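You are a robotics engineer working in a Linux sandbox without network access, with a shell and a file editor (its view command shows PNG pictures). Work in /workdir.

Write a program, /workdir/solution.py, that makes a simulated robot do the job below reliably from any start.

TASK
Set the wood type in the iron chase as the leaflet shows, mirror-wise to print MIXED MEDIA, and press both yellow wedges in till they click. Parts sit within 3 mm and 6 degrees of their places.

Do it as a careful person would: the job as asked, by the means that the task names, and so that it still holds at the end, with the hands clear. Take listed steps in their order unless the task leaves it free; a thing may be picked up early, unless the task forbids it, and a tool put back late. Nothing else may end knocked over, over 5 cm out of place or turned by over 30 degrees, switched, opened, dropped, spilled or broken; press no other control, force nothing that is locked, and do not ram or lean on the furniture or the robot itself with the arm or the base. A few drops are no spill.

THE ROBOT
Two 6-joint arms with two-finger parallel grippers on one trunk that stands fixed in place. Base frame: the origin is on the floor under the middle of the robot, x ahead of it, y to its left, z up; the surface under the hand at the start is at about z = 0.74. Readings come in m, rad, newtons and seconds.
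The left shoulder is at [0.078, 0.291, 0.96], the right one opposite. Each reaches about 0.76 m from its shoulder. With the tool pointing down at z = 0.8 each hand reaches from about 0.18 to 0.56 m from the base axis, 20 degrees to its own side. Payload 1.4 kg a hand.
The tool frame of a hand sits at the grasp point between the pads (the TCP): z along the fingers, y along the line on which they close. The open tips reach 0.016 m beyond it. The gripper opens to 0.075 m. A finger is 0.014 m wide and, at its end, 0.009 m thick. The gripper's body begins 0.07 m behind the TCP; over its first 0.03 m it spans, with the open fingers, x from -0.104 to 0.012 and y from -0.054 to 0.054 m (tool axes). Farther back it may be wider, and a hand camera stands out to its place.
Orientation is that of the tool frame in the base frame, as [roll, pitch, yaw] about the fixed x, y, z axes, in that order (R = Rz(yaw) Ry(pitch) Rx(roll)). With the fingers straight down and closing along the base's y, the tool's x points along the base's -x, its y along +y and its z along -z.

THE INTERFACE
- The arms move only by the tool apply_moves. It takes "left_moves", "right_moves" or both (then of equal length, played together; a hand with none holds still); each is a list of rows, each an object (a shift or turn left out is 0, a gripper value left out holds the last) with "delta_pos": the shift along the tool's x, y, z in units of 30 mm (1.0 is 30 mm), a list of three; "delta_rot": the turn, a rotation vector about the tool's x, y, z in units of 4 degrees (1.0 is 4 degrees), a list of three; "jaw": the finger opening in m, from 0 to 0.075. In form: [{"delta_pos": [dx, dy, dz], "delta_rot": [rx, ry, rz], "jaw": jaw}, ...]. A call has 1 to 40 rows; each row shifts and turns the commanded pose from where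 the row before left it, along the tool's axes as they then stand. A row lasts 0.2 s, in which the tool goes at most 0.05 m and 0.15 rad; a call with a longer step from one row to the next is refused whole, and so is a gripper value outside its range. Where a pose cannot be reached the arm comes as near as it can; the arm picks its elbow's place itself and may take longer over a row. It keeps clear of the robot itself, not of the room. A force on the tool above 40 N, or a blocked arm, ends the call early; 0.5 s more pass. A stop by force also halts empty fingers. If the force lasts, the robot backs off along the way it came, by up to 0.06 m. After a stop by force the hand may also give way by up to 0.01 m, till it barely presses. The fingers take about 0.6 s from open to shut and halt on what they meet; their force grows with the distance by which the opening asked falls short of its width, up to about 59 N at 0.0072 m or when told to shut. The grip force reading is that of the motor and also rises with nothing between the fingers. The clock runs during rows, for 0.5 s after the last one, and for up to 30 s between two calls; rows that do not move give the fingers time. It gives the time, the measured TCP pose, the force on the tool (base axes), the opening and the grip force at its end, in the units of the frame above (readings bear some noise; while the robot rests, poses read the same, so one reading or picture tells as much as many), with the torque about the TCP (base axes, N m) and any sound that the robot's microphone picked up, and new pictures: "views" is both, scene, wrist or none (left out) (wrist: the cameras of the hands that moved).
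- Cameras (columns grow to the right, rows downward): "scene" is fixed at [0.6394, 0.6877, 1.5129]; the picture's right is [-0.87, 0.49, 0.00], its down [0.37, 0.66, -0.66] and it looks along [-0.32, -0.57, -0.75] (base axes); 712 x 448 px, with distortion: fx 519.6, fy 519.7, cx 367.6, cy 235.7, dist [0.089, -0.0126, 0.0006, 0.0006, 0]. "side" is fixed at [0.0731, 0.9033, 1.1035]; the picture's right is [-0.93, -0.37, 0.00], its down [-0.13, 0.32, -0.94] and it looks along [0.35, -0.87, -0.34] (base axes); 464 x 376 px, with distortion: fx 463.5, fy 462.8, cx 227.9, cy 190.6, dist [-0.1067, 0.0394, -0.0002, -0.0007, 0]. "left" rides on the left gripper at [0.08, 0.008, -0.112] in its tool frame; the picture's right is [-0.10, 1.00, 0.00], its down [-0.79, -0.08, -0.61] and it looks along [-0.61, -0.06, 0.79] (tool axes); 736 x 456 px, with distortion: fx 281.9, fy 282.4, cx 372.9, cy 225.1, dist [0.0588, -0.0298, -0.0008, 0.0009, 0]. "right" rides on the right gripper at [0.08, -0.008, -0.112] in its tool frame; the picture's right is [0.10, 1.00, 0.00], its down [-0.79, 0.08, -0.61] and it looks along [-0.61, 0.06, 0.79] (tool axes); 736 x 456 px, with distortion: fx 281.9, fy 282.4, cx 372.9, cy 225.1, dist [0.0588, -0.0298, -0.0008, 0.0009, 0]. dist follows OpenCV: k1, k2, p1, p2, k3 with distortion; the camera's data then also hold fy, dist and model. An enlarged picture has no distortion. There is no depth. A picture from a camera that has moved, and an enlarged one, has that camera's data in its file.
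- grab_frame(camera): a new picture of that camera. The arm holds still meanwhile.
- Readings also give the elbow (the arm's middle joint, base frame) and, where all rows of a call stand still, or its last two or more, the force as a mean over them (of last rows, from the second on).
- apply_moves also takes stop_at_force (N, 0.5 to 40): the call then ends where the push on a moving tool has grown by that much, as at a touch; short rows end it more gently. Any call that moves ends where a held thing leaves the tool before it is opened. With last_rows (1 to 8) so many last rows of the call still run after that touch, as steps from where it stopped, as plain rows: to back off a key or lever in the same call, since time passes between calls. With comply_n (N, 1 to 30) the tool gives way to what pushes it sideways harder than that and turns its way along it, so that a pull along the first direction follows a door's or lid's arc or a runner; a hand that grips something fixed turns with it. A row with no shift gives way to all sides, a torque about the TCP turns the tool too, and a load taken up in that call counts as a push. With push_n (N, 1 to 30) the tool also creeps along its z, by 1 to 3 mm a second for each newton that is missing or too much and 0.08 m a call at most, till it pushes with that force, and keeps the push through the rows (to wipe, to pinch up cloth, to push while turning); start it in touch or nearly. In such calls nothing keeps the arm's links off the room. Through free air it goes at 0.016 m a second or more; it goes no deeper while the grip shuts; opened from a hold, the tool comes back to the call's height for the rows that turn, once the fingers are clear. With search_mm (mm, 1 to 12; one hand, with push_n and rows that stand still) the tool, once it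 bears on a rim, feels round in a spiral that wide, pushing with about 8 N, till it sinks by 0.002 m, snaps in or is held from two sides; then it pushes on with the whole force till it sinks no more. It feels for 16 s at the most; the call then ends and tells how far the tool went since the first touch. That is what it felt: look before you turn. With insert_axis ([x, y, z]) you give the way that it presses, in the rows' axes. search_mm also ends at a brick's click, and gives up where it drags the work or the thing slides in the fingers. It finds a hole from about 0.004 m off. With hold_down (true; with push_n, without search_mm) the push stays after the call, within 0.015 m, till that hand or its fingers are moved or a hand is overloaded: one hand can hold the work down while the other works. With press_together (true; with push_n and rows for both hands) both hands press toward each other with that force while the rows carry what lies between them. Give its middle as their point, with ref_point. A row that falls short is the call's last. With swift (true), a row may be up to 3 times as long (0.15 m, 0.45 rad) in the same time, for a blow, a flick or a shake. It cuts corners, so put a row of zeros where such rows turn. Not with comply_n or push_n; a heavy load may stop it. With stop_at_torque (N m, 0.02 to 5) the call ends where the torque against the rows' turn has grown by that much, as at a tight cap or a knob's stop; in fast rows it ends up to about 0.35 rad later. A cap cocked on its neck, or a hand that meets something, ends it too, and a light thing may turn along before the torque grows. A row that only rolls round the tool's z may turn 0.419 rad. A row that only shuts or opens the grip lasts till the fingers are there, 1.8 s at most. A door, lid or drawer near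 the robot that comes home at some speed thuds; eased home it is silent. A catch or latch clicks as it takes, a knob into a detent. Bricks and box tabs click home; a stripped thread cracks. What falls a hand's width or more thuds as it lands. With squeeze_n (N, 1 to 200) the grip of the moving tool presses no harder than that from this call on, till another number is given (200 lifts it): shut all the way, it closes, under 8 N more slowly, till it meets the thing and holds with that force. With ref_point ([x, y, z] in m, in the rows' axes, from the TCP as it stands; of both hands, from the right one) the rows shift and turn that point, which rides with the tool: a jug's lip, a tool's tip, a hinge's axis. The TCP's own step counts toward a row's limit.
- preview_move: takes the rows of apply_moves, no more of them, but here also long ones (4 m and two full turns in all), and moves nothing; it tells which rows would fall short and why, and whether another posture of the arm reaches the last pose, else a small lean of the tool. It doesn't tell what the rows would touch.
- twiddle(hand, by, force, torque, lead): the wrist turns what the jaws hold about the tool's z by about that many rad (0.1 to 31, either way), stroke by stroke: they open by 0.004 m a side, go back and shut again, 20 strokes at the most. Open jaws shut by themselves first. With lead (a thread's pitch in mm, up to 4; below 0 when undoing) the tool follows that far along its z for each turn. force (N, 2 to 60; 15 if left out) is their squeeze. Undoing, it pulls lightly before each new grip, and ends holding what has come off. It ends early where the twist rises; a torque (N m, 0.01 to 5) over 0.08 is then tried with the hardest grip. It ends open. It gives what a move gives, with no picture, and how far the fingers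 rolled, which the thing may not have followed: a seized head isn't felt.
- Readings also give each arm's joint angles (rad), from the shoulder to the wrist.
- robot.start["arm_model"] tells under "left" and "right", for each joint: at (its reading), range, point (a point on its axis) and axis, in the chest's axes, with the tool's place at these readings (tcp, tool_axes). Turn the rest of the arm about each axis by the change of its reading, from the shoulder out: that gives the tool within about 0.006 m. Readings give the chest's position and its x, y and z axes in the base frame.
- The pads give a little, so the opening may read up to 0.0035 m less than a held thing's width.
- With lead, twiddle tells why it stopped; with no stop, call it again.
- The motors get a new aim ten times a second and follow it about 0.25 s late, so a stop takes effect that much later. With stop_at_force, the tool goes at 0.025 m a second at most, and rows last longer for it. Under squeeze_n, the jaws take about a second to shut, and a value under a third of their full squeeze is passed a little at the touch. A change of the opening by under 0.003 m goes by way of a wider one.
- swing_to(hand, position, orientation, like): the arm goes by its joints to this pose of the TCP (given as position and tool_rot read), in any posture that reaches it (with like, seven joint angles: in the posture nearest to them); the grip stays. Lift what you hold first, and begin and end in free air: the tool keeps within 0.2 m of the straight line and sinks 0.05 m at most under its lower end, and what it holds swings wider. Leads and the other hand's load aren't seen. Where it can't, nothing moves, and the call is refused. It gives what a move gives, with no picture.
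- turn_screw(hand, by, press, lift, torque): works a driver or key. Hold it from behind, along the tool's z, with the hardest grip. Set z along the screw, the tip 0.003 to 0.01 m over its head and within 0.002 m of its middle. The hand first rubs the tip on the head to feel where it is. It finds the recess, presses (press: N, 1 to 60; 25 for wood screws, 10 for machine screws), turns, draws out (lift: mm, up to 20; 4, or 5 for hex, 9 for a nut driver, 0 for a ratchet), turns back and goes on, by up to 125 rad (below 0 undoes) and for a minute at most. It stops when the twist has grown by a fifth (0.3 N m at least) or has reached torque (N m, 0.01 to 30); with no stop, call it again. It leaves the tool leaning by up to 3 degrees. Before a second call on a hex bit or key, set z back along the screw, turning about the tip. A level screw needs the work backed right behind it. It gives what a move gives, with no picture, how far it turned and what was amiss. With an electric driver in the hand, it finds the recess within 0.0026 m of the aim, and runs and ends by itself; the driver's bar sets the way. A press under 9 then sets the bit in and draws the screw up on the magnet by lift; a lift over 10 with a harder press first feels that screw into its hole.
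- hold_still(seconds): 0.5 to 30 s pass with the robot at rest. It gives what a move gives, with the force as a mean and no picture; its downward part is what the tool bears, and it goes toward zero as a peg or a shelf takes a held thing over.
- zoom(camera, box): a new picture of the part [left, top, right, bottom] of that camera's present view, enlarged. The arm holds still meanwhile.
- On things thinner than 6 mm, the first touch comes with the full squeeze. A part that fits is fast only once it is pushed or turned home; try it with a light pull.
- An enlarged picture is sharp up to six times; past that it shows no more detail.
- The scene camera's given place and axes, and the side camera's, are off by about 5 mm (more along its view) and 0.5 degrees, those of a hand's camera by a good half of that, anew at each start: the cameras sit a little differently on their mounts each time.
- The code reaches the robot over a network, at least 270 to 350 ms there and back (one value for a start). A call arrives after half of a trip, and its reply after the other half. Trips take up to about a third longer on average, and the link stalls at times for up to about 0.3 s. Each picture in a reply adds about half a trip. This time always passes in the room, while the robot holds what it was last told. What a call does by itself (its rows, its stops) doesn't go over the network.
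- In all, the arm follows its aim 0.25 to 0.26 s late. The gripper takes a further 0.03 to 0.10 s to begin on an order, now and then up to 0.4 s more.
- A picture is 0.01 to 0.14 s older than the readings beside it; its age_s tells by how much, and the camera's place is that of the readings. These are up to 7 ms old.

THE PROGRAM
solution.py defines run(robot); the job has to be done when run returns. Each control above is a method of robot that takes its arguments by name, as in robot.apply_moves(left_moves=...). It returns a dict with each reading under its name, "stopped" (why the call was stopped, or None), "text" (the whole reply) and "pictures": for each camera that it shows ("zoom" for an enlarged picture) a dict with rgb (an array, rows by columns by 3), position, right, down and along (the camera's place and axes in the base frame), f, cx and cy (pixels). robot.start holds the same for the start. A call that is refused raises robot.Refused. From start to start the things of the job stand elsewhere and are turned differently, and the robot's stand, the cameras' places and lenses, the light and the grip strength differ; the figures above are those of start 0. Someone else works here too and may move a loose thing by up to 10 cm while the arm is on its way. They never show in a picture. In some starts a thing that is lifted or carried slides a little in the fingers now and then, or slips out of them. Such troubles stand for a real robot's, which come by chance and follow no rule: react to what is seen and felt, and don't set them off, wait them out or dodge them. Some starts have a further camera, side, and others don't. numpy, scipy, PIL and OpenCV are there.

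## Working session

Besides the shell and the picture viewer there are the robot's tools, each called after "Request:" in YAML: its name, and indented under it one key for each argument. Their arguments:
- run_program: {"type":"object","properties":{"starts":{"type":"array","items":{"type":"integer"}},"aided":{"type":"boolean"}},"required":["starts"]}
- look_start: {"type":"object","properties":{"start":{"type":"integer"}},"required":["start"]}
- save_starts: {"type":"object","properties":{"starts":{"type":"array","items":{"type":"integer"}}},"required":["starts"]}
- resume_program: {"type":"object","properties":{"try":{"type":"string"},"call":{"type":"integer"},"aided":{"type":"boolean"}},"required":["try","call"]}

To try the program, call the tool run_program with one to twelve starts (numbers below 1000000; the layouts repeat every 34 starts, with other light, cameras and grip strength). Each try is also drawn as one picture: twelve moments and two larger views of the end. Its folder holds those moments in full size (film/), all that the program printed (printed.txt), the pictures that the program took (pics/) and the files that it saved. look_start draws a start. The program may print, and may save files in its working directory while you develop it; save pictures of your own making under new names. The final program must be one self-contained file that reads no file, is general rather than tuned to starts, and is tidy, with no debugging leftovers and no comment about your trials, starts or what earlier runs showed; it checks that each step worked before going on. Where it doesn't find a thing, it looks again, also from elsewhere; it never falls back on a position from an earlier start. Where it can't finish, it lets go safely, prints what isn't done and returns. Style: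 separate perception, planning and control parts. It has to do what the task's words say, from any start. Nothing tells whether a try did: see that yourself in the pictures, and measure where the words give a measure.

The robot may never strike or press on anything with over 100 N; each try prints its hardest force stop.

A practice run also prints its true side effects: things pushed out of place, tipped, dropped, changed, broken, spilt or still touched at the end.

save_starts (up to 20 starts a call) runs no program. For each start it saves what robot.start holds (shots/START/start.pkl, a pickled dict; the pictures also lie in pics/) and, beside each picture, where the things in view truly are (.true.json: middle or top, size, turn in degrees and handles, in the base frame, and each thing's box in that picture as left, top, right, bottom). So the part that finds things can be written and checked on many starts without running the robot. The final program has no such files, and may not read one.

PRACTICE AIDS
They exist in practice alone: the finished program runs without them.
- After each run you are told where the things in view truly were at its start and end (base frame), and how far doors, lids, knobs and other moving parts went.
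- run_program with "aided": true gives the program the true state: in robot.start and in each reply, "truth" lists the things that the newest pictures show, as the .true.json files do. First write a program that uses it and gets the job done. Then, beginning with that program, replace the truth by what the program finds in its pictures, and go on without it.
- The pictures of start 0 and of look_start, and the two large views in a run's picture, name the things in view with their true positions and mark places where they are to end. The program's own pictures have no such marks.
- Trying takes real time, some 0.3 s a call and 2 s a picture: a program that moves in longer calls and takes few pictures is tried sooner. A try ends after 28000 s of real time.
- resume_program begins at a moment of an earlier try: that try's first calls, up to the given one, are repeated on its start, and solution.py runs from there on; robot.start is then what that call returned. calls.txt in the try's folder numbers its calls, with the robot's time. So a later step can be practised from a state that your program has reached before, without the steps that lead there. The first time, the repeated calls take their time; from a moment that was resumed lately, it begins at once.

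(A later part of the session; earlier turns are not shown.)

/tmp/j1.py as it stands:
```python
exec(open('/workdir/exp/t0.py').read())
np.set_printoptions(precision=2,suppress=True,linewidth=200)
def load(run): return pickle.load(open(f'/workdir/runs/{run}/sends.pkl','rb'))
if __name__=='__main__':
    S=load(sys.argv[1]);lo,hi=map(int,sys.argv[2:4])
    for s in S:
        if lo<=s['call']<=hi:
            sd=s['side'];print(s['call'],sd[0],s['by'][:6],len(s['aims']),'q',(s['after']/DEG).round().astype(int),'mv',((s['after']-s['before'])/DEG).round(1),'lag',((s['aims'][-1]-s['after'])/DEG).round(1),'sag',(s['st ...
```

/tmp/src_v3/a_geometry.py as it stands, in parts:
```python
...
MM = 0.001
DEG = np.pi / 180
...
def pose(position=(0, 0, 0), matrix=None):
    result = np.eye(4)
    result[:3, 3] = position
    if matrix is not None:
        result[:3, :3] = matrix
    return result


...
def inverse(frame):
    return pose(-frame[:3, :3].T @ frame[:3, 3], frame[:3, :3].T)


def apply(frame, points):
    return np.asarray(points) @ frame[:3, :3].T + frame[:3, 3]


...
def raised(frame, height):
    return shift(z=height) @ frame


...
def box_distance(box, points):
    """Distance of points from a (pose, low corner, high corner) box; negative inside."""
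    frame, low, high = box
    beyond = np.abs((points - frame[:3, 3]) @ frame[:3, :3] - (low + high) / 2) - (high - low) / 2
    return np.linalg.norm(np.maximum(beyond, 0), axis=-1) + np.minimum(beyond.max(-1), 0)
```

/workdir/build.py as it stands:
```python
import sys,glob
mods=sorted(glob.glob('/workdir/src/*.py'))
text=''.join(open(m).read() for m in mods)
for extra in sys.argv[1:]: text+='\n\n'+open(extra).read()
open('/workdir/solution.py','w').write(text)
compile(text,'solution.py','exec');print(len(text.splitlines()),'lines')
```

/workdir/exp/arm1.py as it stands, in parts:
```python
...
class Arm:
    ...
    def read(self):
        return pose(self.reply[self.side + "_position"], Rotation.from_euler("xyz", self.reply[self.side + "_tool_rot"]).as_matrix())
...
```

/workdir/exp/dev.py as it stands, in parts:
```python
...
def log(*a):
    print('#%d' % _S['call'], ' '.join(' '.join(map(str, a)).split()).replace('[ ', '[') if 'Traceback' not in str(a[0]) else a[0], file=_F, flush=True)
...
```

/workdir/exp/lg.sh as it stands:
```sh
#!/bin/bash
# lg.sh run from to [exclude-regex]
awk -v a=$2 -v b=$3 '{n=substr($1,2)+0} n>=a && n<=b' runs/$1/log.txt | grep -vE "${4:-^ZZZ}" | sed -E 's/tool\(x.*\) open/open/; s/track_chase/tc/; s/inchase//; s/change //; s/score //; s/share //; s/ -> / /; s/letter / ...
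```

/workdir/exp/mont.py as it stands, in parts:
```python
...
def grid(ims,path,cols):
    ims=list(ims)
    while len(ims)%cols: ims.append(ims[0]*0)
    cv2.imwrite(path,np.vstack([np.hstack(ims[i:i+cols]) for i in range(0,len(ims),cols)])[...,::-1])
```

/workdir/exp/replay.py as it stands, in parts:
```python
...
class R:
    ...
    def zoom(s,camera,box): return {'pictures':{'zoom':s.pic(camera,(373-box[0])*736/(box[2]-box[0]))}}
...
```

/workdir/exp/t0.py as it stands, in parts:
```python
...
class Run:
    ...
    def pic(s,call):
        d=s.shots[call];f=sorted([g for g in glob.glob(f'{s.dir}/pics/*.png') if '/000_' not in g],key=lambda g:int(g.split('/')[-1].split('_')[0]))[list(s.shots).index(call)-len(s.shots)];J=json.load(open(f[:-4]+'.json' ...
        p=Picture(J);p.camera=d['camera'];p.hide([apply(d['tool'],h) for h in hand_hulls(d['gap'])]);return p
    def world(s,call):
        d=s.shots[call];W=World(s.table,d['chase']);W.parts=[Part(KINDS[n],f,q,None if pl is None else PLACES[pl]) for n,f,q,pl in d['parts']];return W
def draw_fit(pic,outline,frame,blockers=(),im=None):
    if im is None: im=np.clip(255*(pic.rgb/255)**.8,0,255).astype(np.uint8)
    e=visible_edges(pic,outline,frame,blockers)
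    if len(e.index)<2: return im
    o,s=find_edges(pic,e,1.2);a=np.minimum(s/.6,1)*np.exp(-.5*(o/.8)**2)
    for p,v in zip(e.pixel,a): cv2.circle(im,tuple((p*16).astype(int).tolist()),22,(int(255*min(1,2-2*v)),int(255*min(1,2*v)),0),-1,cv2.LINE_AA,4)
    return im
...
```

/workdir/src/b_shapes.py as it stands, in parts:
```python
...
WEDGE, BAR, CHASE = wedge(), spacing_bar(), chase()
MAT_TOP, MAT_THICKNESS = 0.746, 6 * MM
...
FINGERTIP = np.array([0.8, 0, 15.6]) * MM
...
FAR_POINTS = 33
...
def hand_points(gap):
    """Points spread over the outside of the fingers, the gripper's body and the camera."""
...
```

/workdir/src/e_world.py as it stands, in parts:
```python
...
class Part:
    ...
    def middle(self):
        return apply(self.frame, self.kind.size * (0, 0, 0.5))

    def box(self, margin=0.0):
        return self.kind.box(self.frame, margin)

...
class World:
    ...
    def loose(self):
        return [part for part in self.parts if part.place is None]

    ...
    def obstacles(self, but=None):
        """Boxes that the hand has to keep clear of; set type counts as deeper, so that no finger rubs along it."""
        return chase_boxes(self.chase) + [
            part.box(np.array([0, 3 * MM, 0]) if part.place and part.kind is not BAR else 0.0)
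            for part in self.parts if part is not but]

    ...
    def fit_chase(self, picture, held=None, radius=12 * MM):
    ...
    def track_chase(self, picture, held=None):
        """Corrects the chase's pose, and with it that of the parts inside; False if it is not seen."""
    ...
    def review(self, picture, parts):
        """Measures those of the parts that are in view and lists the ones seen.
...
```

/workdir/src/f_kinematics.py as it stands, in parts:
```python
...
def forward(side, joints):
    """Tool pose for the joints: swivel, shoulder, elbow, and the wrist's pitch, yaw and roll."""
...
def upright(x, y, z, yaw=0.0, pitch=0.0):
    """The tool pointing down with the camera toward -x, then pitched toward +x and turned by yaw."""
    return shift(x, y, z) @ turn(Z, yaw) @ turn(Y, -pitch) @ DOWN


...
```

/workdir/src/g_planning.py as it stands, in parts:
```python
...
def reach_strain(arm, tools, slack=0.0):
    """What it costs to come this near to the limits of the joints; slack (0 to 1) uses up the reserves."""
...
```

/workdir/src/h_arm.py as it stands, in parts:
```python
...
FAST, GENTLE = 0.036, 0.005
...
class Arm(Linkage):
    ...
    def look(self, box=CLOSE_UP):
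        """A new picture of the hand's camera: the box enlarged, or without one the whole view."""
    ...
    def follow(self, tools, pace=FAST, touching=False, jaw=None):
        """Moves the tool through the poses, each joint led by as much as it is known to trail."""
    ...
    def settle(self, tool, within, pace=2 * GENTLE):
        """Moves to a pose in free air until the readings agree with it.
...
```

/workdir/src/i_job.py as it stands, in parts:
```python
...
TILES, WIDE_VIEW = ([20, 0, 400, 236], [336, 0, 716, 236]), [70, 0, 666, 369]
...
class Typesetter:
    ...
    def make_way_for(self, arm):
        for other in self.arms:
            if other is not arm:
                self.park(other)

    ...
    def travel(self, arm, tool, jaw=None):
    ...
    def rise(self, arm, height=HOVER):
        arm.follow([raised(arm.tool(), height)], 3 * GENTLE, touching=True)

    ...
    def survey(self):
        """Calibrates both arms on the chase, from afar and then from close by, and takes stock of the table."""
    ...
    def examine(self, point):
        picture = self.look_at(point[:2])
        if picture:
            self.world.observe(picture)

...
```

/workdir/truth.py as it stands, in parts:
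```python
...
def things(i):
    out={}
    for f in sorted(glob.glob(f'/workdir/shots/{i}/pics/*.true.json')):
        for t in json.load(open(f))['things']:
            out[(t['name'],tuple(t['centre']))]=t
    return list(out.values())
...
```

View /workdir/pics/a.png

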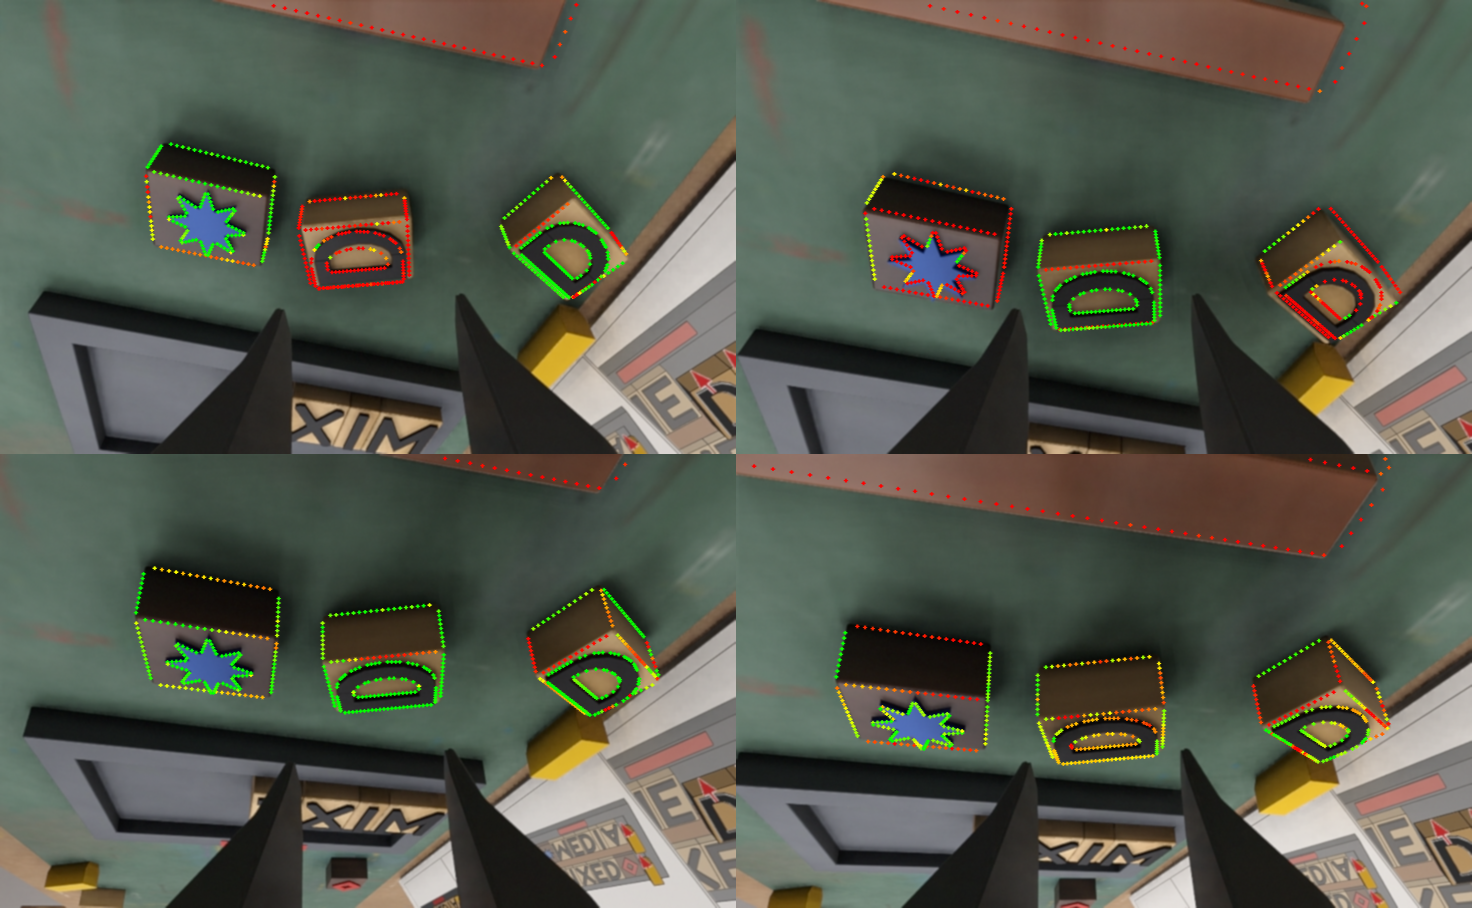

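```bash
cd /workdir; for r in runs/019_* runs/020_*; do echo $r $(tail -1 $r/calls.txt | cut -c1-30); grep -h '!!' $r/log.txt | sed -E 's/!! (Setback|Stuck) //' | tr '\n' ';' | cut -c1-900; echo; done; W=190 exp/lg.sh 020_start7 240 290 'move|ms SET|fit_chase|tc True|ms (blue|wedge|bar)' | head -90
```

```text
runs/019_start1 417 999.8 s apply_moves

runs/019_start10 452 1058.3 s apply_moves

runs/019_start16 446 1056.8 s apply_moves
#47 the yellow wedge is not where it was;

runs/019_start17 455 1041.4 s apply_moves
#343 the letter I lies otherwise than thought;

runs/019_start19 578 1397.0 s apply_moves
#66 the letter M does not go in;#96 the letter I is not where it was;#387 no grip is found for the letter I;#405 the letter I lies otherwise than thought;#425 the letter I does not sit right;#466 the yellow wedge lies otherwise than thought;#468 the yellow wedge lies otherwise than thought;#540 the yellow wedge has slipped from the fingers;

runs/019_start6 539 1261.2 s apply_moves
#475 the letter A lies otherwise than thought;

runs/020_start2 212 628.2 s apply_moves
#72 the letter M has slipped from the fingers;#86 the letter M has slipped from the fingers;#140 the letter X has slipped from the fingers;#211 no letter X is to be seen;

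runs/020_start7 307 843.7 s apply_moves
#131 the letter D has slipped from the fingers;#164 the fingers do not get around the letter D;#179 the letter D has slipped from the fingers;#201 the letter D lies otherwise than thought;#207 the letter D is not where it was;#215 the letter D is not where it was;#223 the letter D is not where it was;#231 the letter D is not where it was;#239 the letter D is not where it was;#253 the letter D has slipped from the fingers;#266 the fingers do not get around the letter D;#277 the fingers do not get around the letter D;#306 the letter D has slipped from the fingers;

runs/020_start8 445 1371.2 s apply_moves
#76 the letter X has slipped from the fingers;#143 the red diamond has slipped from the fingers;#157 the red diamond has slipped from the fingers;#193 the spacing bar has slipped from the fingers;#209 the spacing bar has slipped from the fingers;#286 the letter E is not where it was;#370 the letter A is not where it was;#380 the letter A is not where it was;#386 the letter A is not where it was;#392 the letter A is not where it was;#398 the letter A is not where it was;#404 the letter A is not where it was;#410 the letter A is not where it was;#416 the letter A is not where it was;#422 the letter A is not where it was;#428 the letter A is not where it was;#434 the letter A is not where it was;#440 the letter A is not where it was;

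#241 tc True [-0.1 0.1 -0.4 0.1 -0 -0 ]
#241 ms SET X 0.88 0.85 [0.1 -0 -0.1 -0 -0.1 -0 ]
#241 ms SET E 0.80 0.95 [0.1 -0.1 0 -0.1 -0.1 -0.1]
#241 ms SET M 0.88 0.80 [0.2 -0.1 -0.3 -0.1 -0 -0.1]
#241 ms SET I 0.87 0.75 [-0.4 0.3 -0.3 0.3 0.3 -0.2]
#241 ms SET D 0.24 0.92 [0 6.8 0.6 -0.3 0.7 -0.1]
#241 ms SET D 0.27 0.15 [-1.4 -19.2 2.1 0.8 0.2 -4.6]
#241 ms bar 0.98 0.66 [-6.3 -0.5 -0.7 -0.1 0.6 0.2]
#241 ms blue star 0.82 1.00 [1.4 3.7 -0.9 0.9 -0.4 0.2]
#241 ms D 0.89 1.00 [0.1 -0.4 0 -0.2 0.1 -0 ]
#241 ms wedge 0.96 1.00 [-0.8 -0.1 0.3 -0.9 0.1 -0.9]
#241 identify_fallen D 0.88 1.00 (569.7 233.8 760.8 | 0.0 89.8 y-158.5) z[-1 -0.3 0 ]
#241 admit D 0.88 1.00 (569.7 233.8 760.8 | 0.0 89.8 y-158.5) ADDED
#241 advance ==== 4 D cpu 302
#241 take D
#243 ms bar 0.94 0.53 [6.4 0.5 0.4 0.2 -0.5 -0.2]
#243 ms blue star 0.85 0.82 [-1.4 -3.8 0.8 -0.9 0.4 -0.2]
#243 ms D 0.79 0.96 [-1 2.9 -1.6 0.2 0.5 0.1]
#243 identify_fallen D 0.79 0.95 (571.9 231.6 761.8 | -0.3 89.6 y71.3) z[-1 -0.3 -0 ]
#243 ms D 0.79 0.96 [-1 2.9 -1.6 0.2 0.5 0.1]
#244 settle [-0.9 0.2 0 0.1 0.6 -0.3]
#245 ms D 0.62 0.80 [0.6 0.4 0.1 1 0.1 0.3]
#246 settle [-0.6 0.8 0 0 0.3 -0.1]
#249 fit_held 0.65 0.91 [0.7 -0.1 -1.5 -0.3 0.1 0.5]
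#249 put_down
#249 route vias 1
#249 DROP mid D
#252 forget D (40.6 142.9 62.0 | 0.5 89.3 y-22.1) TRUE(27.2 139.0 46.5 | tilt 90 y-82)
#253 !! Setback the D has slipped from the fingers
#253 advance ==== 4 D cpu 309
#253 search
#253 look_at [490.9 217.6]
#255 tc True [-1.7 0.4 0.2 0.1 0.1 0.2]
#255 ms SET E 0.71 0.80 [0.8 0.3 -0.2 0.2 -0.3 0.1]
#255 ms SET D 0.25 0.93 [-0.9 6.3 2.1 -0.2 1.1 0 ]
#255 ms SET D 0.10 1.00 [2.7 0.5 -0.4 0.1 0 0.2]
#255 ms bar 0.98 0.85 [-9.2 3 -0.6 -0 0.2 0.7]
#255 ms blue star 0.85 1.00 [-1.1 5.7 -0.1 0.4 0.5 3.1]
#255 ms D 0.87 1.00 [-0.3 -0.5 -1.9 0.1 -0.1 -0.2]
#255 ms wedge 0.00 0.00 [0 0 0 0 0 0.]
#255 identify D 0.71 0.22 (541.1 119.9 748.3 | -0.2 4.2 y175.6)
#255 identify_fallen D 0.99 1.00 (471.0 259.0 769.9 | -1.1 -0.4 y-69.2) z[0 -0 -1.]
#255 admit D 0.99 1.00 (471.0 259.0 769.9 | -1.1 -0.4 y-69.2) ADDED
#255 advance ==== 4 D cpu 326
#255 take D
#257 ms bar 0.99 0.60 [3.7 3.4 -2.2 -0.3 0.3 -0.1]
#257 ms blue star 0.81 0.97 [2.9 4.2 -3.4 1.2 -0.5 3.1]
#257 ms D 1.00 1.00 [-3.1 -3.1 2.3 -0.2 0 0.1]
#257 identify_fallen D 1.00 1.00 (472.9 262.9 767.6 | -0.5 -0.3 y-69.3) z[0 -0 -1.]
#257 ms D 1.00 1.00 [-3.1 -3.1 2.3 -0.2 0 0.1]
#258 settle [0.5 0.4 0.6 0.3 -0.3 0.4]
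#259 ms D 0.99 1.00 [-0.6 -0.2 0.6 -0.1 0.1 0 ]
#264 settle [2.5 -2.6 7.3 -1.2 -0.9 -0.2]
#266 !! Setback the fingers do not get around the D
#266 advance ==== 4 D cpu 331
#266 take D
#268 ms bar 0.85 0.63 [0.7 0.9 -1.1 0.2 0.2 0 ]
#268 ms blue star 0.84 0.99 [3.8 4.4 -3.4 1 -0.9 3.1]
#268 ms D 1.00 1.00 [-0.1 0 -0.2 -0 -0.1 -0.1]
#268 identify_fallen D 1.00 1.00 (472.7 263.6 767.3 | -0.7 0.5 y-69.2) z[0 0 -1.]
#268 ms D 1.00 1.00 [-0.1 0 -0.2 -0 -0.1 -0.1]
#269 settle [-0.8 -1.2 -0.7 -0.2 0.3 -0.1]
#270 ms D 0.99 1.00 [1.6 1 0.4 0.1 -0.1 0.3]
#275 settle [3.2 -0.6 7.6 -0.9 -1.3 -0 ]
#277 !! Setback the fingers do not get around the D
#277 advance ==== 4 D cpu 337
#277 take D
#279 ms bar 0.82 0.86 [-4.2 -9.6 5.7 0.1 -0.8 0 ]
#279 ms D 0.82 1.00 [4.8 1.5 -4.1 -1.3 -0.2 0.3]
#279 identify_fallen D 0.65 0.88 (472.9 247.8 766.9 | -1.5 -7.1 y-64.8) z[0.1 -0.1 -1 ]
#279 ms D 0.82 1.00 [4.8 1.5 -4.1 -1.3 -0.2 0.3]
#280 settle [0.2 -0.2 0.1 0 0.2 0.1]
#281 ms D 0.74 0.95 [-0.6 -0.2 0.1 0.4 0 0.3]
#282 settle [-0.5 0.5 -0 0 -0 0.2]
#285 fit_held 0.57 0.64 [-0.9 -0.1 1 -0.8 -0.4 -0.2]
#285 put_down
#287 fit_held 0.92 0.65 [0.8 -0.1 0.1 -0.3 -0.1 -0.1]
#289 let_go
```

```bash
cd /workdir; export OMP_NUM_THREADS=1 OPENBLAS_NUM_THREADS=1; grep -E '^#(255|266|277) plan_move' runs/020_start7/log.txt; python3 /tmp/j1.py 020_start7 258 264 | cut -c1-200; python3 /tmp/j1.py 020_start7 269 275| cut -c1-200; cat > /tmp/a4.py <<'E'
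exec(open('/workdir/exp/t0.py').read())
R=Run('020_start7');ims=[];L=list(R.shots)
for c in (257,259,268,270):
    p=R.pic(c);W=R.world(L[L.index(c)+1]);im=None
    for q in W.loose():
        if np.linalg.norm(q.middle()[:2]-(.47,.26))<.1: im=draw_fit(p,q.kind.outline,q.frame,im=im)
    ims.append(im)
    print(c,[(t['name'][:18],(np.array(t['centre'])*1e3).round().tolist(),t['yaw']) for t in R.shots[c]['truth'] if np.linalg.norm(np.array(t['centre'][:2])-(.47,.26))<.08], apply(R.shots[c]['tool'],FINGERTIP)*1e3)
grid(ims,'/workdir/pics/a.png',2)
E
rm -f pics/a.png; python3 /tmp/a4.py
```

```text
#255 plan_move -> letter D left cost 1.4 pitch +35 tool(x[0.8 0. -0.6] y[0. 1. 0.]) open 56 (471.0 259.0 769.9 | -1.1 -0.4 y-69.2) to (412.8 225.7 764.1 | 0.0 78.0 y-122.7)
#266 plan_move -> letter D left cost 2.4 pitch +35 tool(x[0.8 0. -0.6] y[0. 1. 0.]) open 56 (472.8 263.5 767.1 | -0.8 -0.5 y-69.3) to (412.8 225.7 764.1 | 0.0 78.0 y-122.7)
#277 plan_move -> letter D left cost 2.7 pitch -50 tool(x[-0.6 -0. 0.8] y[0. -1. 0.]) open 56 (472.4 261.8 766.9 | -0.9 -0.4 y-69.5) to (419.7 224.2 764.1 | -0.0 78.0 y-82.7)
258 l follow 4 q [ 18  41 111  26 -37 101] mv [ 0.1  5.  -0.3 -4.6 -0.   0.6] lag [ 0.5  0.6 -0.3 -0.6 -0.9  0.2] sag [ 0.2 -0.6  0.8 -0.9 -0.2  0.3] tip [463.2 276.4 779.2] aim [466. 279. 779.]
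260 l follow 5 q [ 18  44 110  25 -39 100] mv [-0.6  2.5 -1.  -1.2 -2.  -0.6] lag [ 0.2  0.9  0.3 -1.7  0.8  0.3] sag [ 0.2 -0.6  0.7 -0.8 -0.3  0.3] tip [464.7 271.8 770.9] aim [465. 275. 763.]
261 l follow 3 q [ 18  44 110  24 -39 100] mv [ 0.2 -0.1  0.3 -0.6 -0.   0.1] lag [ 0.6  1.1  1.1 -1.3  2.1  1. ] sag [ 0.3 -0.4  0.7 -0.8  0.1  0.3] tip [465.  273.5 770.5] aim [458. 280. 755.]
262 l follow 3 q [ 18  44 110  25 -39 100] mv [-0.   0.1 -0.4  0.6  0.1  0.2] lag [ 0.5  1.2  0.4 -0.8  2.8  0.9] sag [ 0.3 -0.3  0.7 -0.8  0.5  0.4] tip [465.2 273.7 770.4] aim [461. 281. 755.]
263 l follow 3 q [ 18  44 110  24 -39 100] mv [ 0.  -0.1  0.4 -0.7 -0.   0. ] lag [ 0.5  1.4  1.1 -1.1  3.5  0.9] sag [ 0.3 -0.2  0.6 -0.8  0.9  0.4] tip [465.1 273.6 770. ] aim [456. 282. 750.]
264 l follow 3 q [ 18  44 110  25 -39 100] mv [-0.   0.  -0.2  0.3  0.2  0.1] lag [ 0.5  1.7  0.2 -0.3  4.1  0.8] sag [ 0.3 -0.   0.7 -0.8  1.4  0.4] tip [465.4 274.  769.9] aim [458. 284. 749.]
269 l follow 4 q [ 18  42 110  27 -38 100] mv [-0.7  3.8  0.2 -4.1 -0.   0.7] lag [-0.   0.   1.1 -1.3  0.4  0.7] sag [ 0.1 -0.6  0.6 -0.7 -0.2  0.3] tip [461.8 275.4 777.9] aim [459. 275. 774.]
271 l follow 5 q [ 18  43 110  25 -38 100] mv [-0.5  1.1  0.3 -2.4 -0.2  0.6] lag [-0.3  1.3  0.8 -1.8  0.7  0.6] sag [ 0.2 -0.7  0.6 -0.7 -0.2  0.2] tip [463.  275.4 769.8] aim [459. 274. 758.]
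272 l follow 3 q [ 18  44 110  25 -38 100] mv [-0.   0.4 -0.6  0.1 -0.1 -0.7] lag [-0.3  1.3  0.4 -2.1  1.   0.3] sag [ 0.1 -0.4  0.5 -0.8 -0.1  0.2] tip [464.7 275.3 769.6] aim [464. 275. 758.]
273 l follow 3 q [ 18  44 110  24 -39 100] mv [-0.   0.   0.2 -0.6 -0.3  0. ] lag [-0.3  1.5  1.3 -1.6  1.6  1.2] sag [ 0.1 -0.2  0.6 -1.   0.1  0.2] tip [465.5 274.5 769.9] aim [457. 273. 753.]
274 l follow 3 q [ 18  44 110  24 -39 100] mv [ 0.   0.   0.  -0.1 -0.1  0.2] lag [-0.3  1.7  1.4 -1.6  2.1  1.2] sag [ 0.1  0.   0.7 -1.   0.3  0.4] tip [465.8 274.5 769.9] aim [456. 274. 750.]
275 l follow 3 q [ 18  44 110  24 -39 100] mv [-0.  -0.   0.2 -0.3 -0.1  0.3] lag [-0.3  2.1  1.4 -1.   2.8  1.1] sag [ 0.1  0.2  0.8 -1.   0.7  0.5] tip [465.8 274.3 770. ] aim [452. 274. 746.]
257 [('blue star block', [481.0, 241.0, 758.0], 94.0), ('letter d block', [457.0, 269.0, 758.0], -67.0), ('spacing bar', [480.0, 320.0, 752.0], -174.0)] [470.  261.6 807. ]
259 [('blue star block', [481.0, 241.0, 758.0], 94.0), ('letter d block', [457.0, 269.0, 758.0], -67.0), ('spacing bar', [480.0, 320.0, 752.0], -174.0)] [472.  266.2 776.6]
268 [('blue star block', [481.0, 241.0, 758.0], 94.0), ('letter d block', [457.0, 269.0, 758.0], -67.0), ('spacing bar', [480.0, 320.0, 752.0], -174.0)] [470.7 267.  799.9]
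270 [('blue star block', [481.0, 241.0, 758.0], 94.0), ('letter d block', [457.0, 269.0, 758.0], -67.0), ('spacing bar', [480.0, 320.0, 752.0], -174.0)] [470.5 265.4 775.2]
```

View /workdir/pics/a.png

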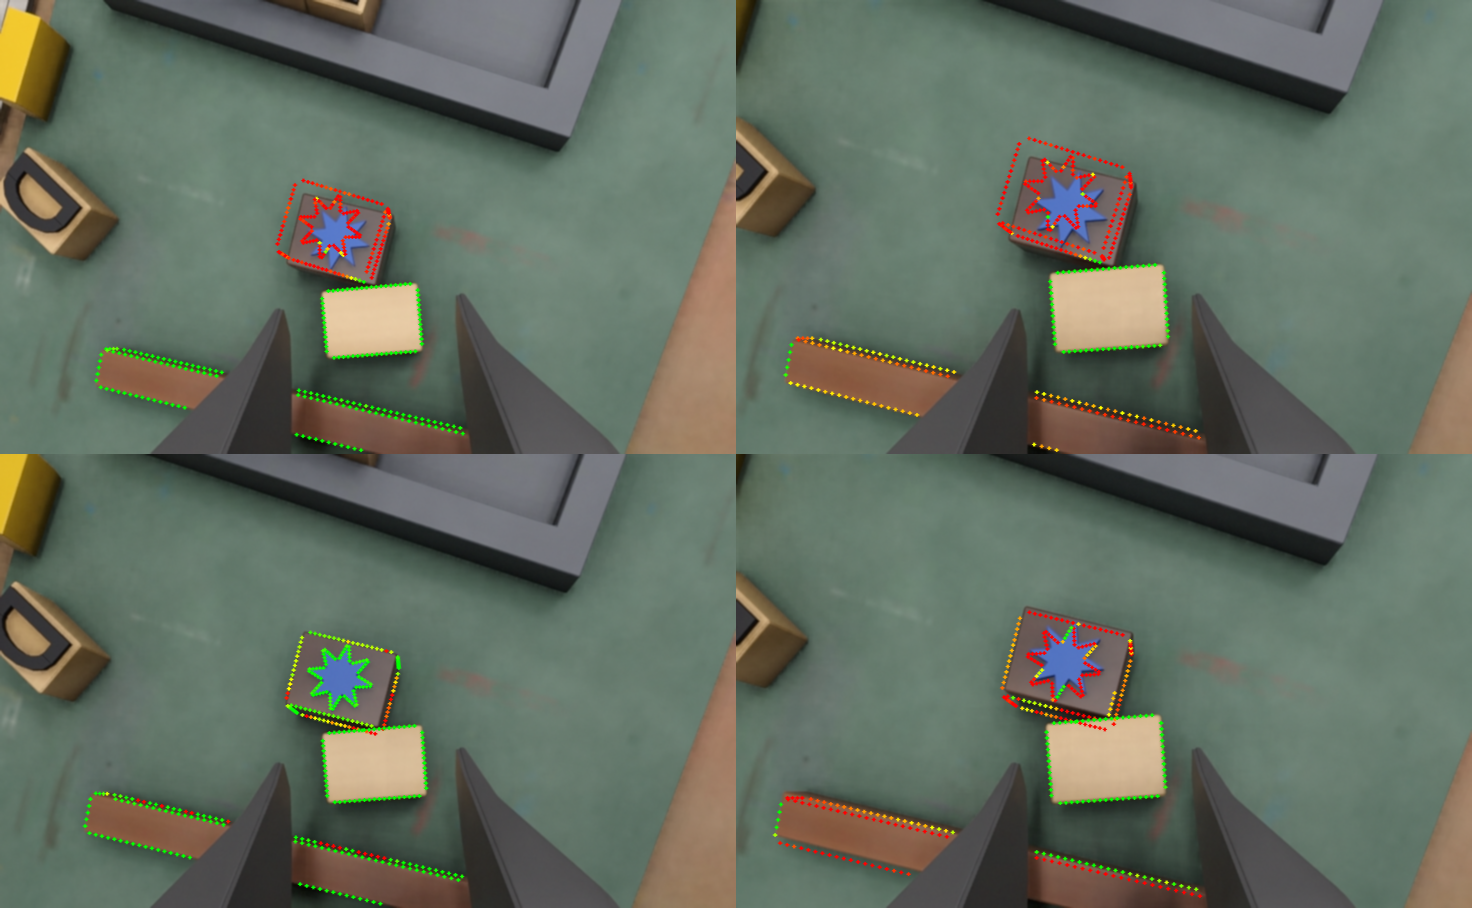

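```bash
cd /workdir; export OMP_NUM_THREADS=1 OPENBLAS_NUM_THREADS=1; cat > /tmp/a5.py <<'E'
exec(open('/workdir/exp/t0.py').read())
R=Run('020_start7');S={s['call']:s for s in pickle.load(open(R.dir+'/sends.pkl','rb'))}
W=R.world(279);d=R.shots[270]
print([(q.kind.name,(q.middle()*1e3).round().tolist()) for q in W.loose()])
import re
off=np.array(re.findall(r'-?\d+\.\d*',[l for l in open(R.dir+'/log.txt') if 'calibrate' in l][-1].split('sightings')[1])[:6],float)*DEG
for c in (264,275):
    T=forward('left',S[c]['after']+off);P=apply(T,hand_points(.056));print(c,'lowest body',(P[-FAR_POINTS:][P[-FAR_POINTS:,2].argsort()[:4]]*1e3).round(), 'tips',(P[[0,1,2,3,40,41,42,43]]*1e3).round())
    for q in R.world(270).parts:
        dd=box_distance(q.box(),P)
        if dd.min()<.02: print('  ',q.kind.name,round(dd.min()*1e3,1),dd.argmin(),hand_points(.056)[dd.argmin()]*1e3)
print([(t['name'][:18],(np.array(t['centre'])*1e3).round().tolist()) for t in things(7)])
E
python3 /tmp/a5.py
```

```text
[('letter M', [446.0, 477.0, 757.0]), ('letter I', [358.0, -185.0, 757.0]), ('yellow wedge', [354.0, -86.0, 756.0]), ('spacing bar', [500.0, 314.0, 747.0]), ('blue star', [496.0, 234.0, 754.0]), ('letter E', [519.0, -103.0, 755.0]), ('letter D', [631.0, 249.0, 753.0]), ('red diamond', [596.0, -60.0, 757.0]), ('letter A', [527.0, 461.0, 759.0]), ('yellow wedge', [661.0, 190.0, 754.0]), ('letter D', [473.0, 262.0, 756.0])]
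264 lowest body [[378. 368. 772.]
 [411. 381. 773.]
 [445. 393. 774.]
 [479. 406. 775.]] tips [[451. 246. 771.]
 [447. 245. 771.]
 [448. 255. 764.]
 [446. 254. 764.]
 [503. 266. 772.]
 [507. 267. 772.]
 [500. 274. 766.]
 [502. 275. 766.]]
   spacing bar 18.2 63 [-20.8 -31.5  -3. ]
   blue star 17.7 40 [  6.7 -28.   15.6]
   letter D 6.4 14 [-12.4  28.    6.5]
275 lowest body [[378. 369. 773.]
 [412. 381. 774.]
 [446. 394. 775.]
 [479. 406. 776.]] tips [[451. 247. 771.]
 [448. 245. 771.]
 [448. 255. 764.]
 [447. 254. 764.]
 [504. 266. 773.]
 [508. 267. 773.]
 [501. 274. 766.]
 [503. 275. 766.]]
   spacing bar 18.7 63 [-20.8 -31.5  -3. ]
   blue star 18.1 40 [  6.7 -28.   15.6]
   letter D 5.8 14 [-12.4  28.    6.5]
[('iron chase', [511.0, 105.0, 754.0]), ('letter m block', [422.0, 483.0, 758.0]), ('letter i block', [324.0, -5.0, 756.0]), ('letter x block', [567.0, 396.0, 758.0]), ('letter e block', [302.0, 59.0, 752.0]), ('letter d block', [614.0, 264.0, 758.0]), ('red diamond block', [590.0, -44.0, 758.0]), ('blue star block', [480.0, 243.0, 758.0]), ('letter m block', [336.0, 370.0, 758.0]), ('letter e block', [514.0, -86.0, 758.0]), ('letter d block', [312.0, 292.0, 755.0]), ('letter i block', [356.0, -170.0, 758.0]), ('letter a block', [501.0, 472.0, 758.0]), ('spacing bar', [479.0, 316.0, 752.0]), ('yellow wedge', [644.0, 207.0, 756.0]), ('yellow wedge', [354.0, -76.0, 756.0])]
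```

```bash
cd /workdir; grep -hE 'plan_move.*pitch -(2|3)[05]' runs/01[789]*/log.txt runs/020*/log.txt | sed -E 's/tool\(x.*\) open/open/' | cut -c1-130 | head -40; W=150 exp/lg.sh 020_start7 258 275 'ms |identify'; grep -E '^26[0-4] ' runs/020_start7/calls.txt; ls runs/020_start7
```

```text
#48 plan_move -> letter M left cost 1.2 pitch -25 open 56 (583.5 180.5 745.2 | -0.5 0.2 y61.2) DIRECT
#368 plan_move -> letter M left cost 1.9 pitch -20 open 56 (579.1 180.1 745.8 | -0.4 0.2 y61.2) DIRECT
#460 plan_move -> letter D left cost 2.6 pitch -25 open 49 (449.9 51.7 748.9 | -10.5 -5.1 y-89.8) DIRECT
#48 plan_move -> letter M left cost 1.2 pitch -25 open 56 (583.1 180.3 745.4 | -0.6 0.2 y61.2) DIRECT
#301 plan_move -> letter I left cost 1.7 pitch -30 open 56 (274.9 34.8 744.0 | -7.5 9.6 y138.6) DIRECT
#93 plan_move -> letter I left cost 1.2 pitch -25 open 56 (340.9 292.3 744.3 | 13.0 -9.9 y-1.8) DIRECT
#125 plan_move -> letter X left cost 0.5 pitch -20 open 56 (527.4 352.2 741.8 | -0.0 0.2 y77.9) DIRECT
#167 plan_move -> spacing bar left cost 4.5 pitch -30 open 34 (587.3 -12.5 738.9 | -1.8 0.2 y90.7) to (445.7 198.1 746.0 | 0.0 -0.
#329 plan_move -> letter D left cost 1.3 pitch -20 open 56 (404.3 434.4 746.0 | 0.4 0.3 y-131.1) DIRECT
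#258 move l 4 gap 56.0 F [-1.1, -1.6, 1.5]
#258 settle [0.5 0.4 0.6 0.3 -0.3 0.4]
#259 ms D 0.99 1.00 [-0.6 -0.2 0.6 -0.1 0.1 0 ]
#260 move l 5 gap 55.8 F [-4.1, -1.3, 3.8]
#261 move l 3 gap 55.8 F [-1.4, -1.0, 5.5]
#262 move l 3 gap 55.8 F [-3.8, -2.7, 5.0]
#263 move l 3 gap 55.9 F [-2.1, -1.3, 6.2]
#264 move l 3 gap 55.9 F [-3.9, -1.8, 6.9]
#264 settle [2.5 -2.6 7.3 -1.2 -0.9 -0.2]
#265 move l 3 gap 56.1 F [1.2, 0.6, 0.0]
#266 move l 4 gap 56.1 F [0.1, 0.3, -2.0]
#266 !! Setback the fingers do not get around the D
#266 advance ==== 4 D cpu 331
#266 plan_move D left cost 2.4 pitch +35 open 56 (472.8 263.5 767.1 | -0.8 -0.5 y-69.3) to (412.8 225.7 764.1 | 0.0 78.0 y-122.7)
#266 take D
#267 move l 2 gap 56.1 F [0.6, 0.5, 1.4]
#268 ms bar 0.85 0.63 [0.7 0.9 -1.1 0.2 0.2 0 ]
#268 ms blue star 0.84 0.99 [3.8 4.4 -3.4 1 -0.9 3.1]
#268 ms D 1.00 1.00 [-0.1 0 -0.2 -0 -0.1 -0.1]
#268 ms D 1.00 1.00 [-0.1 0 -0.2 -0 -0.1 -0.1]
#269 move l 4 gap 56.1 F [-1.9, -0.1, 1.8]
#269 settle [-0.8 -1.2 -0.7 -0.2 0.3 -0.1]
#270 ms D 0.99 1.00 [1.6 1 0.4 0.1 -0.1 0.3]
#271 move l 5 gap 56.0 F [-4.7, -0.5, 6.7]
#272 move l 3 gap 56.0 F [-4.2, -0.3, 5.1]
#273 move l 3 gap 56.0 F [-2.5, 1.5, 7.2]
#274 move l 3 gap 55.7 F [-2.7, 0.7, 7.6]
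#275 move l 3 gap 55.7 F [-0.4, 3.4, 9.3]
#275 settle [3.2 -0.6 7.6 -0.9 -1.3 -0 ]
260 746.3 s apply_moves
261 747.7 s apply_moves
262 749.2 s apply_moves
263 750.6 s apply_moves
264 752.0 s apply_moves
calls.txt
film
film.png
log.txt
pics
printed.txt
sends.pkl
shots.pkl
solution.py
```

```bash
cd /workdir; export OMP_NUM_THREADS=1 OPENBLAS_NUM_THREADS=1; cat > exp/x1.py <<'E'
def run(robot):
    np.set_printoptions(precision=1, suppress=True, linewidth=200)
    ts = Typesetter(robot); ts.survey(); w = ts.world; arm = ts.arms[0]
    bar = [p for p in w.parts if p.kind is BAR][0]
    ts.examine(bar.middle())
    def probe(tag, point, yaw, pitch, gap):
        tool = upright(*point, MAT_TOP, yaw, pitch * DEG) @ pose(-FINGERTIP)
        if not np.isfinite(reach_strain(arm, np.array([tool, raised(tool, .05)]), 1.)).all(): return print(tag, pitch, 'unreachable')
        ts.make_way_for(arm); ts.travel(arm, raised(tool, .05), gap); arm.settle(raised(tool, .035), 2 * MM)
        ok = w.review(arm.look(WIDE_VIEW), [bar]); bz = bar.middle()[2] + 6.5 * MM - 13 * MM
        arm.follow([raised(tool, -10 * MM)], GENTLE, touching=True)
        P = apply(arm.tool(), hand_points(gap))
        print(tag, pitch, 'mat by bar %.1f' % (bz * 1e3), bool(ok), 'tips %.1f body %.1f' % (P[:-FAR_POINTS, 2].min() * 1e3, P[-FAR_POINTS:, 2].min() * 1e3),
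              'true pitch %.1f' % (np.arcsin(arm.tool()[2, 0]) / DEG), 'to bar %.1f' % (box_distance(bar.box(), P).min() * 1e3), hand_points(gap)[box_distance(bar.box(), P).argmin()] * 1e3,
              'others %.1f' % (min(box_distance(b, P).min() for b in w.obstacles(bar)) * 1e3))
        ts.rise(arm, .05)
    m = bar.middle()[:2]
    for pitch in (0, -20, -30, -35, -40): probe('mat', m + (-.025, .03), 90 * DEG, pitch, .056)
    for d in (.03, .045):
        for pitch in (-20, -30, -35): probe('bar%d' % (d * 1e3), m + (-.055, -d - .004), 90 * DEG, pitch, .04)
E
python3 build.py exp/x1.py
```

```text
2222 lines
```

Request:
run_program:
  starts: [7]
  aided: true

```text
start 7: the program ran to its end; ended at 194 s after 88 calls; force stops 0; side effects: none; picture: runs/021_start7/film.png
truly, at the start (base frame, m): iron chase middle [0.511, 0.105, 0.754], turned -2.0 degrees; letter m block middle [0.422, 0.483, 0.758], turned -110.0 degrees; letter i block middle [0.324, -0.005, 0.756], turned 118.0 degrees; letter x block middle [0.567, 0.396, 0.758], turned -96.0 degrees; letter e block middle [0.302, 0.059, 0.752], turned -17.0 degrees; letter d block middle [0.614, 0.264, 0.758], turned -115.0 degrees; red diamond block middle [0.59, -0.044, 0.758], turned -177.0 degrees; blue star block middle [0.48, 0.243, 0.758], turned 91.0 degrees; letter m block middle [0.336, 0.37, 0.758], turned -40.0 degrees; letter e block middle [0.514, -0.086, 0.758], turned -77.0 degrees; letter d block middle [0.312, 0.292, 0.755], turned -52.0 degrees; letter i block middle [0.356, -0.17, 0.758], turned -106.0 degrees; letter a block middle [0.501, 0.472, 0.758], turned 54.0 degrees; spacing bar middle [0.479, 0.316, 0.752], turned -175.0 degrees; yellow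 wedge middle [0.644, 0.207, 0.756], turned -3.0 degrees; yellow wedge middle [0.354, -0.076, 0.756], turned 117.0 degrees
truly, at the end (base frame, m): iron chase middle [0.511, 0.105, 0.754], turned -2.0 degrees; letter m block middle [0.422, 0.483, 0.758], turned -110.0 degrees; letter i block middle [0.324, -0.005, 0.756], turned 118.0 degrees; letter x block middle [0.567, 0.396, 0.758], turned -96.0 degrees; letter e block middle [0.302, 0.059, 0.752], turned -17.0 degrees; letter d block middle [0.614, 0.264, 0.758], turned -115.0 degrees; red diamond block middle [0.59, -0.044, 0.758], turned -177.0 degrees; blue star block middle [0.48, 0.243, 0.758], turned 91.0 degrees; letter m block middle [0.336, 0.37, 0.758], turned -40.0 degrees; letter e block middle [0.514, -0.086, 0.758], turned -77.0 degrees; letter d block middle [0.312, 0.292, 0.755], turned -52.0 degrees; letter i block middle [0.356, -0.17, 0.758], turned -106.0 degrees; letter a block middle [0.503, 0.472, 0.758], turned 55.0 degrees; spacing bar middle [0.479, 0.316, 0.752], turned -175.0 degrees; yellow wedge middle [0.644, 0.207, 0.756], turned -3.0 degrees; yellow wedge middle [0.354, -0.076, 0.756], turned 117.0 degrees
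mat 0 mat by bar 745.0 True tips 748.1 body 833.5 true pitch 0.1 to bar 8.0 [  6.7 -32.   15.6] others 56.5
mat -20 mat by bar 746.8 True tips 749.4 body 794.3 true pitch 20.7 to bar 11.3 [  6.7 -32.   15.6] others 27.4
mat -30 mat by bar 746.3 True tips 760.7 body 783.9 true pitch 30.5 to bar 11.9 [  6.7 -32.   15.6] others 17.2
mat -35 mat by bar 737.6 True tips 771.8 body 780.9 true pitch 36.6 to bar 29.1 [ -4.4 -30.   15.6] others 13.9
mat -40 mat by bar 729.0 True tips 783.4 body 778.4 true pitch 42.8 to bar 47.9 [ -4.4 -30.   15.6] others 11.4
bar30 -20 mat by bar 741.4 True tips 759.2 body 803.4 true pitch 21.0 to bar 14.2 [-15.5  23.    3. ] others 20.3
bar30 -30 mat by bar 741.0 True tips 764.9 body 782.9 true pitch 32.8 to bar 15.8 [-15.5  23.    3. ] others 20.8
bar30 -35 mat by bar 740.0 True tips 767.7 body 770.9 true pitch 39.2 to bar 17.8 [-15.5  23.    3. ] others 21.0
bar45 -20 mat by bar 742.2 True tips 748.4 body 793.2 true pitch 20.7 to bar 11.5 [-28.7  24.2 -12. ] others 8.5
bar45 -30 mat by bar 742.5 True tips 759.2 body 778.6 true pitch 32.1 to bar 14.3 [-28.7  24.2 -12. ] others 8.8
bar45 -35 mat by bar 741.6 True tips 764.3 body 770.7 true pitch 37.9 to bar 16.2 [-28.7  24.2 -12. ] others 8.6
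```

```bash
cd /workdir; export OMP_NUM_THREADS=1 OPENBLAS_NUM_THREADS=1; cat > exp/x1.py <<'E'
def run(robot):
    import pickle
    np.set_printoptions(precision=1, suppress=True, linewidth=200)
    ts = Typesetter(robot); ts.survey(); w = ts.world; arm = ts.arms[0]; out = []
    def probe(d, pitch, gap=.04):
        def tool(): return w.chase @ upright(-.07, .0655 + d * MM, 0, -90 * DEG, pitch * DEG) @ pose(-FINGERTIP)
        if not np.isfinite(reach_strain(arm, np.array([tool(), raised(tool(), .04)]), 1.)).all(): return print(d, pitch, 'unreachable')
        ts.make_way_for(arm); ts.travel(arm, raised(tool(), .05), gap); w.track_chase(arm.look(WIDE_VIEW)); arm.settle(raised(tool(), .03), 2 * MM)
        arm.follow([raised(tool(), -10 * MM)], GENTLE, touching=True)
        pic = arm.look(None); fit = w.fit_chase(pic); rel = inverse(fit.frame) @ arm.tool(); P = apply(rel, hand_points(gap)); out.append((d, pitch, rel, fit.score))
        print(d, pitch, '%.2f' % fit.score, 'tip h %.1f body h %.1f' % (P[:-FAR_POINTS, 2].min() * 1e3, P[-FAR_POINTS:, 2].min() * 1e3), 'pitch %.1f' % (np.arcsin(rel[2, 0]) / DEG),
              'rim xz', apply(inverse(rel), [(-.07, y, .016) for y in (.0655, .05, -.05)])[:, ::2].ravel() * 1e3)
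        ts.rise(arm, .04)
    for d, pitch in ((25, 0), (12, 0), (8, 0), (30, -10), (20, -10), (12, -10), (45, -20), (30, -20), (20, -20), (12, -20), (45, -30), (30, -30), (15, -30), (45, -35), (30, -35), (45, -40), (20, -40)): probe(d, pitch)
    pickle.dump(out, open('probe.pkl', 'wb'))
    for i in range(1):
        robot.zoom(camera='scene', box=[250, 100, 450, 250])
E
python3 build.py exp/x1.py
```

```text
2219 lines
```

Request:
run_program:
  starts: [7]
  aided: true

```text
start 7: the program ran to its end; ended at 255 s after 142 calls; force stops 0; side effects: none; picture: runs/022_start7/film.png
truly, at the start (base frame, m): iron chase middle [0.511, 0.105, 0.754], turned -2.0 degrees; letter m block middle [0.422, 0.483, 0.758], turned -110.0 degrees; letter i block middle [0.324, -0.005, 0.756], turned 118.0 degrees; letter x block middle [0.567, 0.396, 0.758], turned -96.0 degrees; letter e block middle [0.302, 0.059, 0.752], turned -17.0 degrees; letter d block middle [0.614, 0.264, 0.758], turned -115.0 degrees; red diamond block middle [0.59, -0.044, 0.758], turned -177.0 degrees; blue star block middle [0.48, 0.243, 0.758], turned 91.0 degrees; letter m block middle [0.336, 0.37, 0.758], turned -40.0 degrees; letter e block middle [0.514, -0.086, 0.758], turned -77.0 degrees; letter d block middle [0.312, 0.292, 0.755], turned -52.0 degrees; letter i block middle [0.356, -0.17, 0.758], turned -106.0 degrees; letter a block middle [0.501, 0.472, 0.758], turned 54.0 degrees; spacing bar middle [0.479, 0.316, 0.752], turned -175.0 degrees; yellow wedge middle [0.644, 0.207, 0.756], turned -3.0 degrees; yellow wedge middle [0.354, -0.076, 0.756], turned 117.0 degrees
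truly, at the end (base frame, m): iron chase middle [0.511, 0.106, 0.754], turned -2.0 degrees; letter m block middle [0.422, 0.483, 0.758], turned -110.0 degrees; letter i block middle [0.324, -0.005, 0.756], turned 118.0 degrees; letter x block middle [0.567, 0.396, 0.758], turned -96.0 degrees; letter e block middle [0.302, 0.059, 0.752], turned -17.0 degrees; letter d block middle [0.614, 0.264, 0.758], turned -115.0 degrees; red diamond block middle [0.59, -0.044, 0.758], turned -177.0 degrees; blue star block middle [0.48, 0.243, 0.758], turned 91.0 degrees; letter m block middle [0.336, 0.37, 0.758], turned -40.0 degrees; letter e block middle [0.514, -0.086, 0.758], turned -77.0 degrees; letter d block middle [0.312, 0.292, 0.755], turned -52.0 degrees; letter i block middle [0.356, -0.17, 0.758], turned -106.0 degrees; letter a block middle [0.501, 0.472, 0.758], turned 54.0 degrees; spacing bar middle [0.479, 0.316, 0.752], turned -175.0 degrees; yellow wedge middle [0.644, 0.207, 0.756], turned -3.0 degrees; yellow wedge middle [0.354, -0.076, 0.756], turned 117.0 degrees
25 0 0.86 tip h 6.7 body h 92.1 pitch -0.2 rim xz [ -22.2    6.5  -37.7    6.6 -137.7    7. ]
12 0 0.87 tip h 7.3 body h 92.8 pitch -0.1 rim xz [  -9.5    7.   -25.     7.  -125.     7.1]
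8 0 0.85 tip h 19.4 body h 104.8 pitch 0.0 rim xz [  -5.1   19.2  -20.6   19.2 -120.6   19.1]
30 -10 0.87 tip h 12.8 body h 79.0 pitch 10.4 rim xz [ -27.6    8.1  -42.8    5.3 -141.2  -12.8]
20 -10 0.86 tip h 12.7 body h 78.7 pitch 10.5 rim xz [ -17.8    9.9  -33.     7.  -131.3  -11.1]
12 -10 0.88 tip h 13.4 body h 79.8 pitch 10.3 rim xz [ -10.    11.9  -25.2    9.2 -123.6   -8.6]
45 -20 0.83 tip h 7.6 body h 53.6 pitch 20.1 rim xz [ -39.    -5.9  -53.6  -11.2 -147.4  -45.7]
30 -20 0.84 tip h 18.8 body h 61.6 pitch 21.6 rim xz [ -28.4    9.1  -42.8    3.4 -135.7  -33.5]
20 -20 0.85 tip h 18.9 body h 61.5 pitch 21.6 rim xz [ -18.3   13.5  -32.7    7.7 -125.6  -29.1]
12 -20 0.83 tip h 18.9 body h 61.2 pitch 21.8 rim xz [ -11.3   16.1  -25.7   10.3 -118.5  -26.9]
45 -30 0.90 tip h 16.5 body h 37.7 pitch 31.2 rim xz [ -39.2   -4.7  -52.4  -12.7 -137.9  -64.6]
30 -30 0.86 tip h 24.0 body h 42.6 pitch 32.4 rim xz [ -29.     9.7  -42.1    1.4 -126.5  -52.2]
15 -30 0.82 tip h 26.7 body h 44.7 pitch 32.8 rim xz [ -16.5   20.5  -29.6   12.1 -113.6  -42. ]
45 -35 0.93 tip h 21.6 body h 32.3 pitch 35.8 rim xz [ -39.9   -2.8  -52.5  -11.9 -133.6  -70.4]
30 -35 0.86 tip h 26.9 body h 32.7 pitch 38.1 rim xz [ -29.8    9.6  -42.     0.  -120.6  -61.7]
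45 -40 0.88 tip h 29.0 body h 26.8 pitch 41.2 rim xz [ -41.7    0.9  -53.4   -9.3 -128.6  -75.3]
20 -40 0.92 tip h 30.0 body h 28.2 pitch 41.1 rim xz [ -25.    16.6  -36.7    6.4 -112.   -59.4]
```

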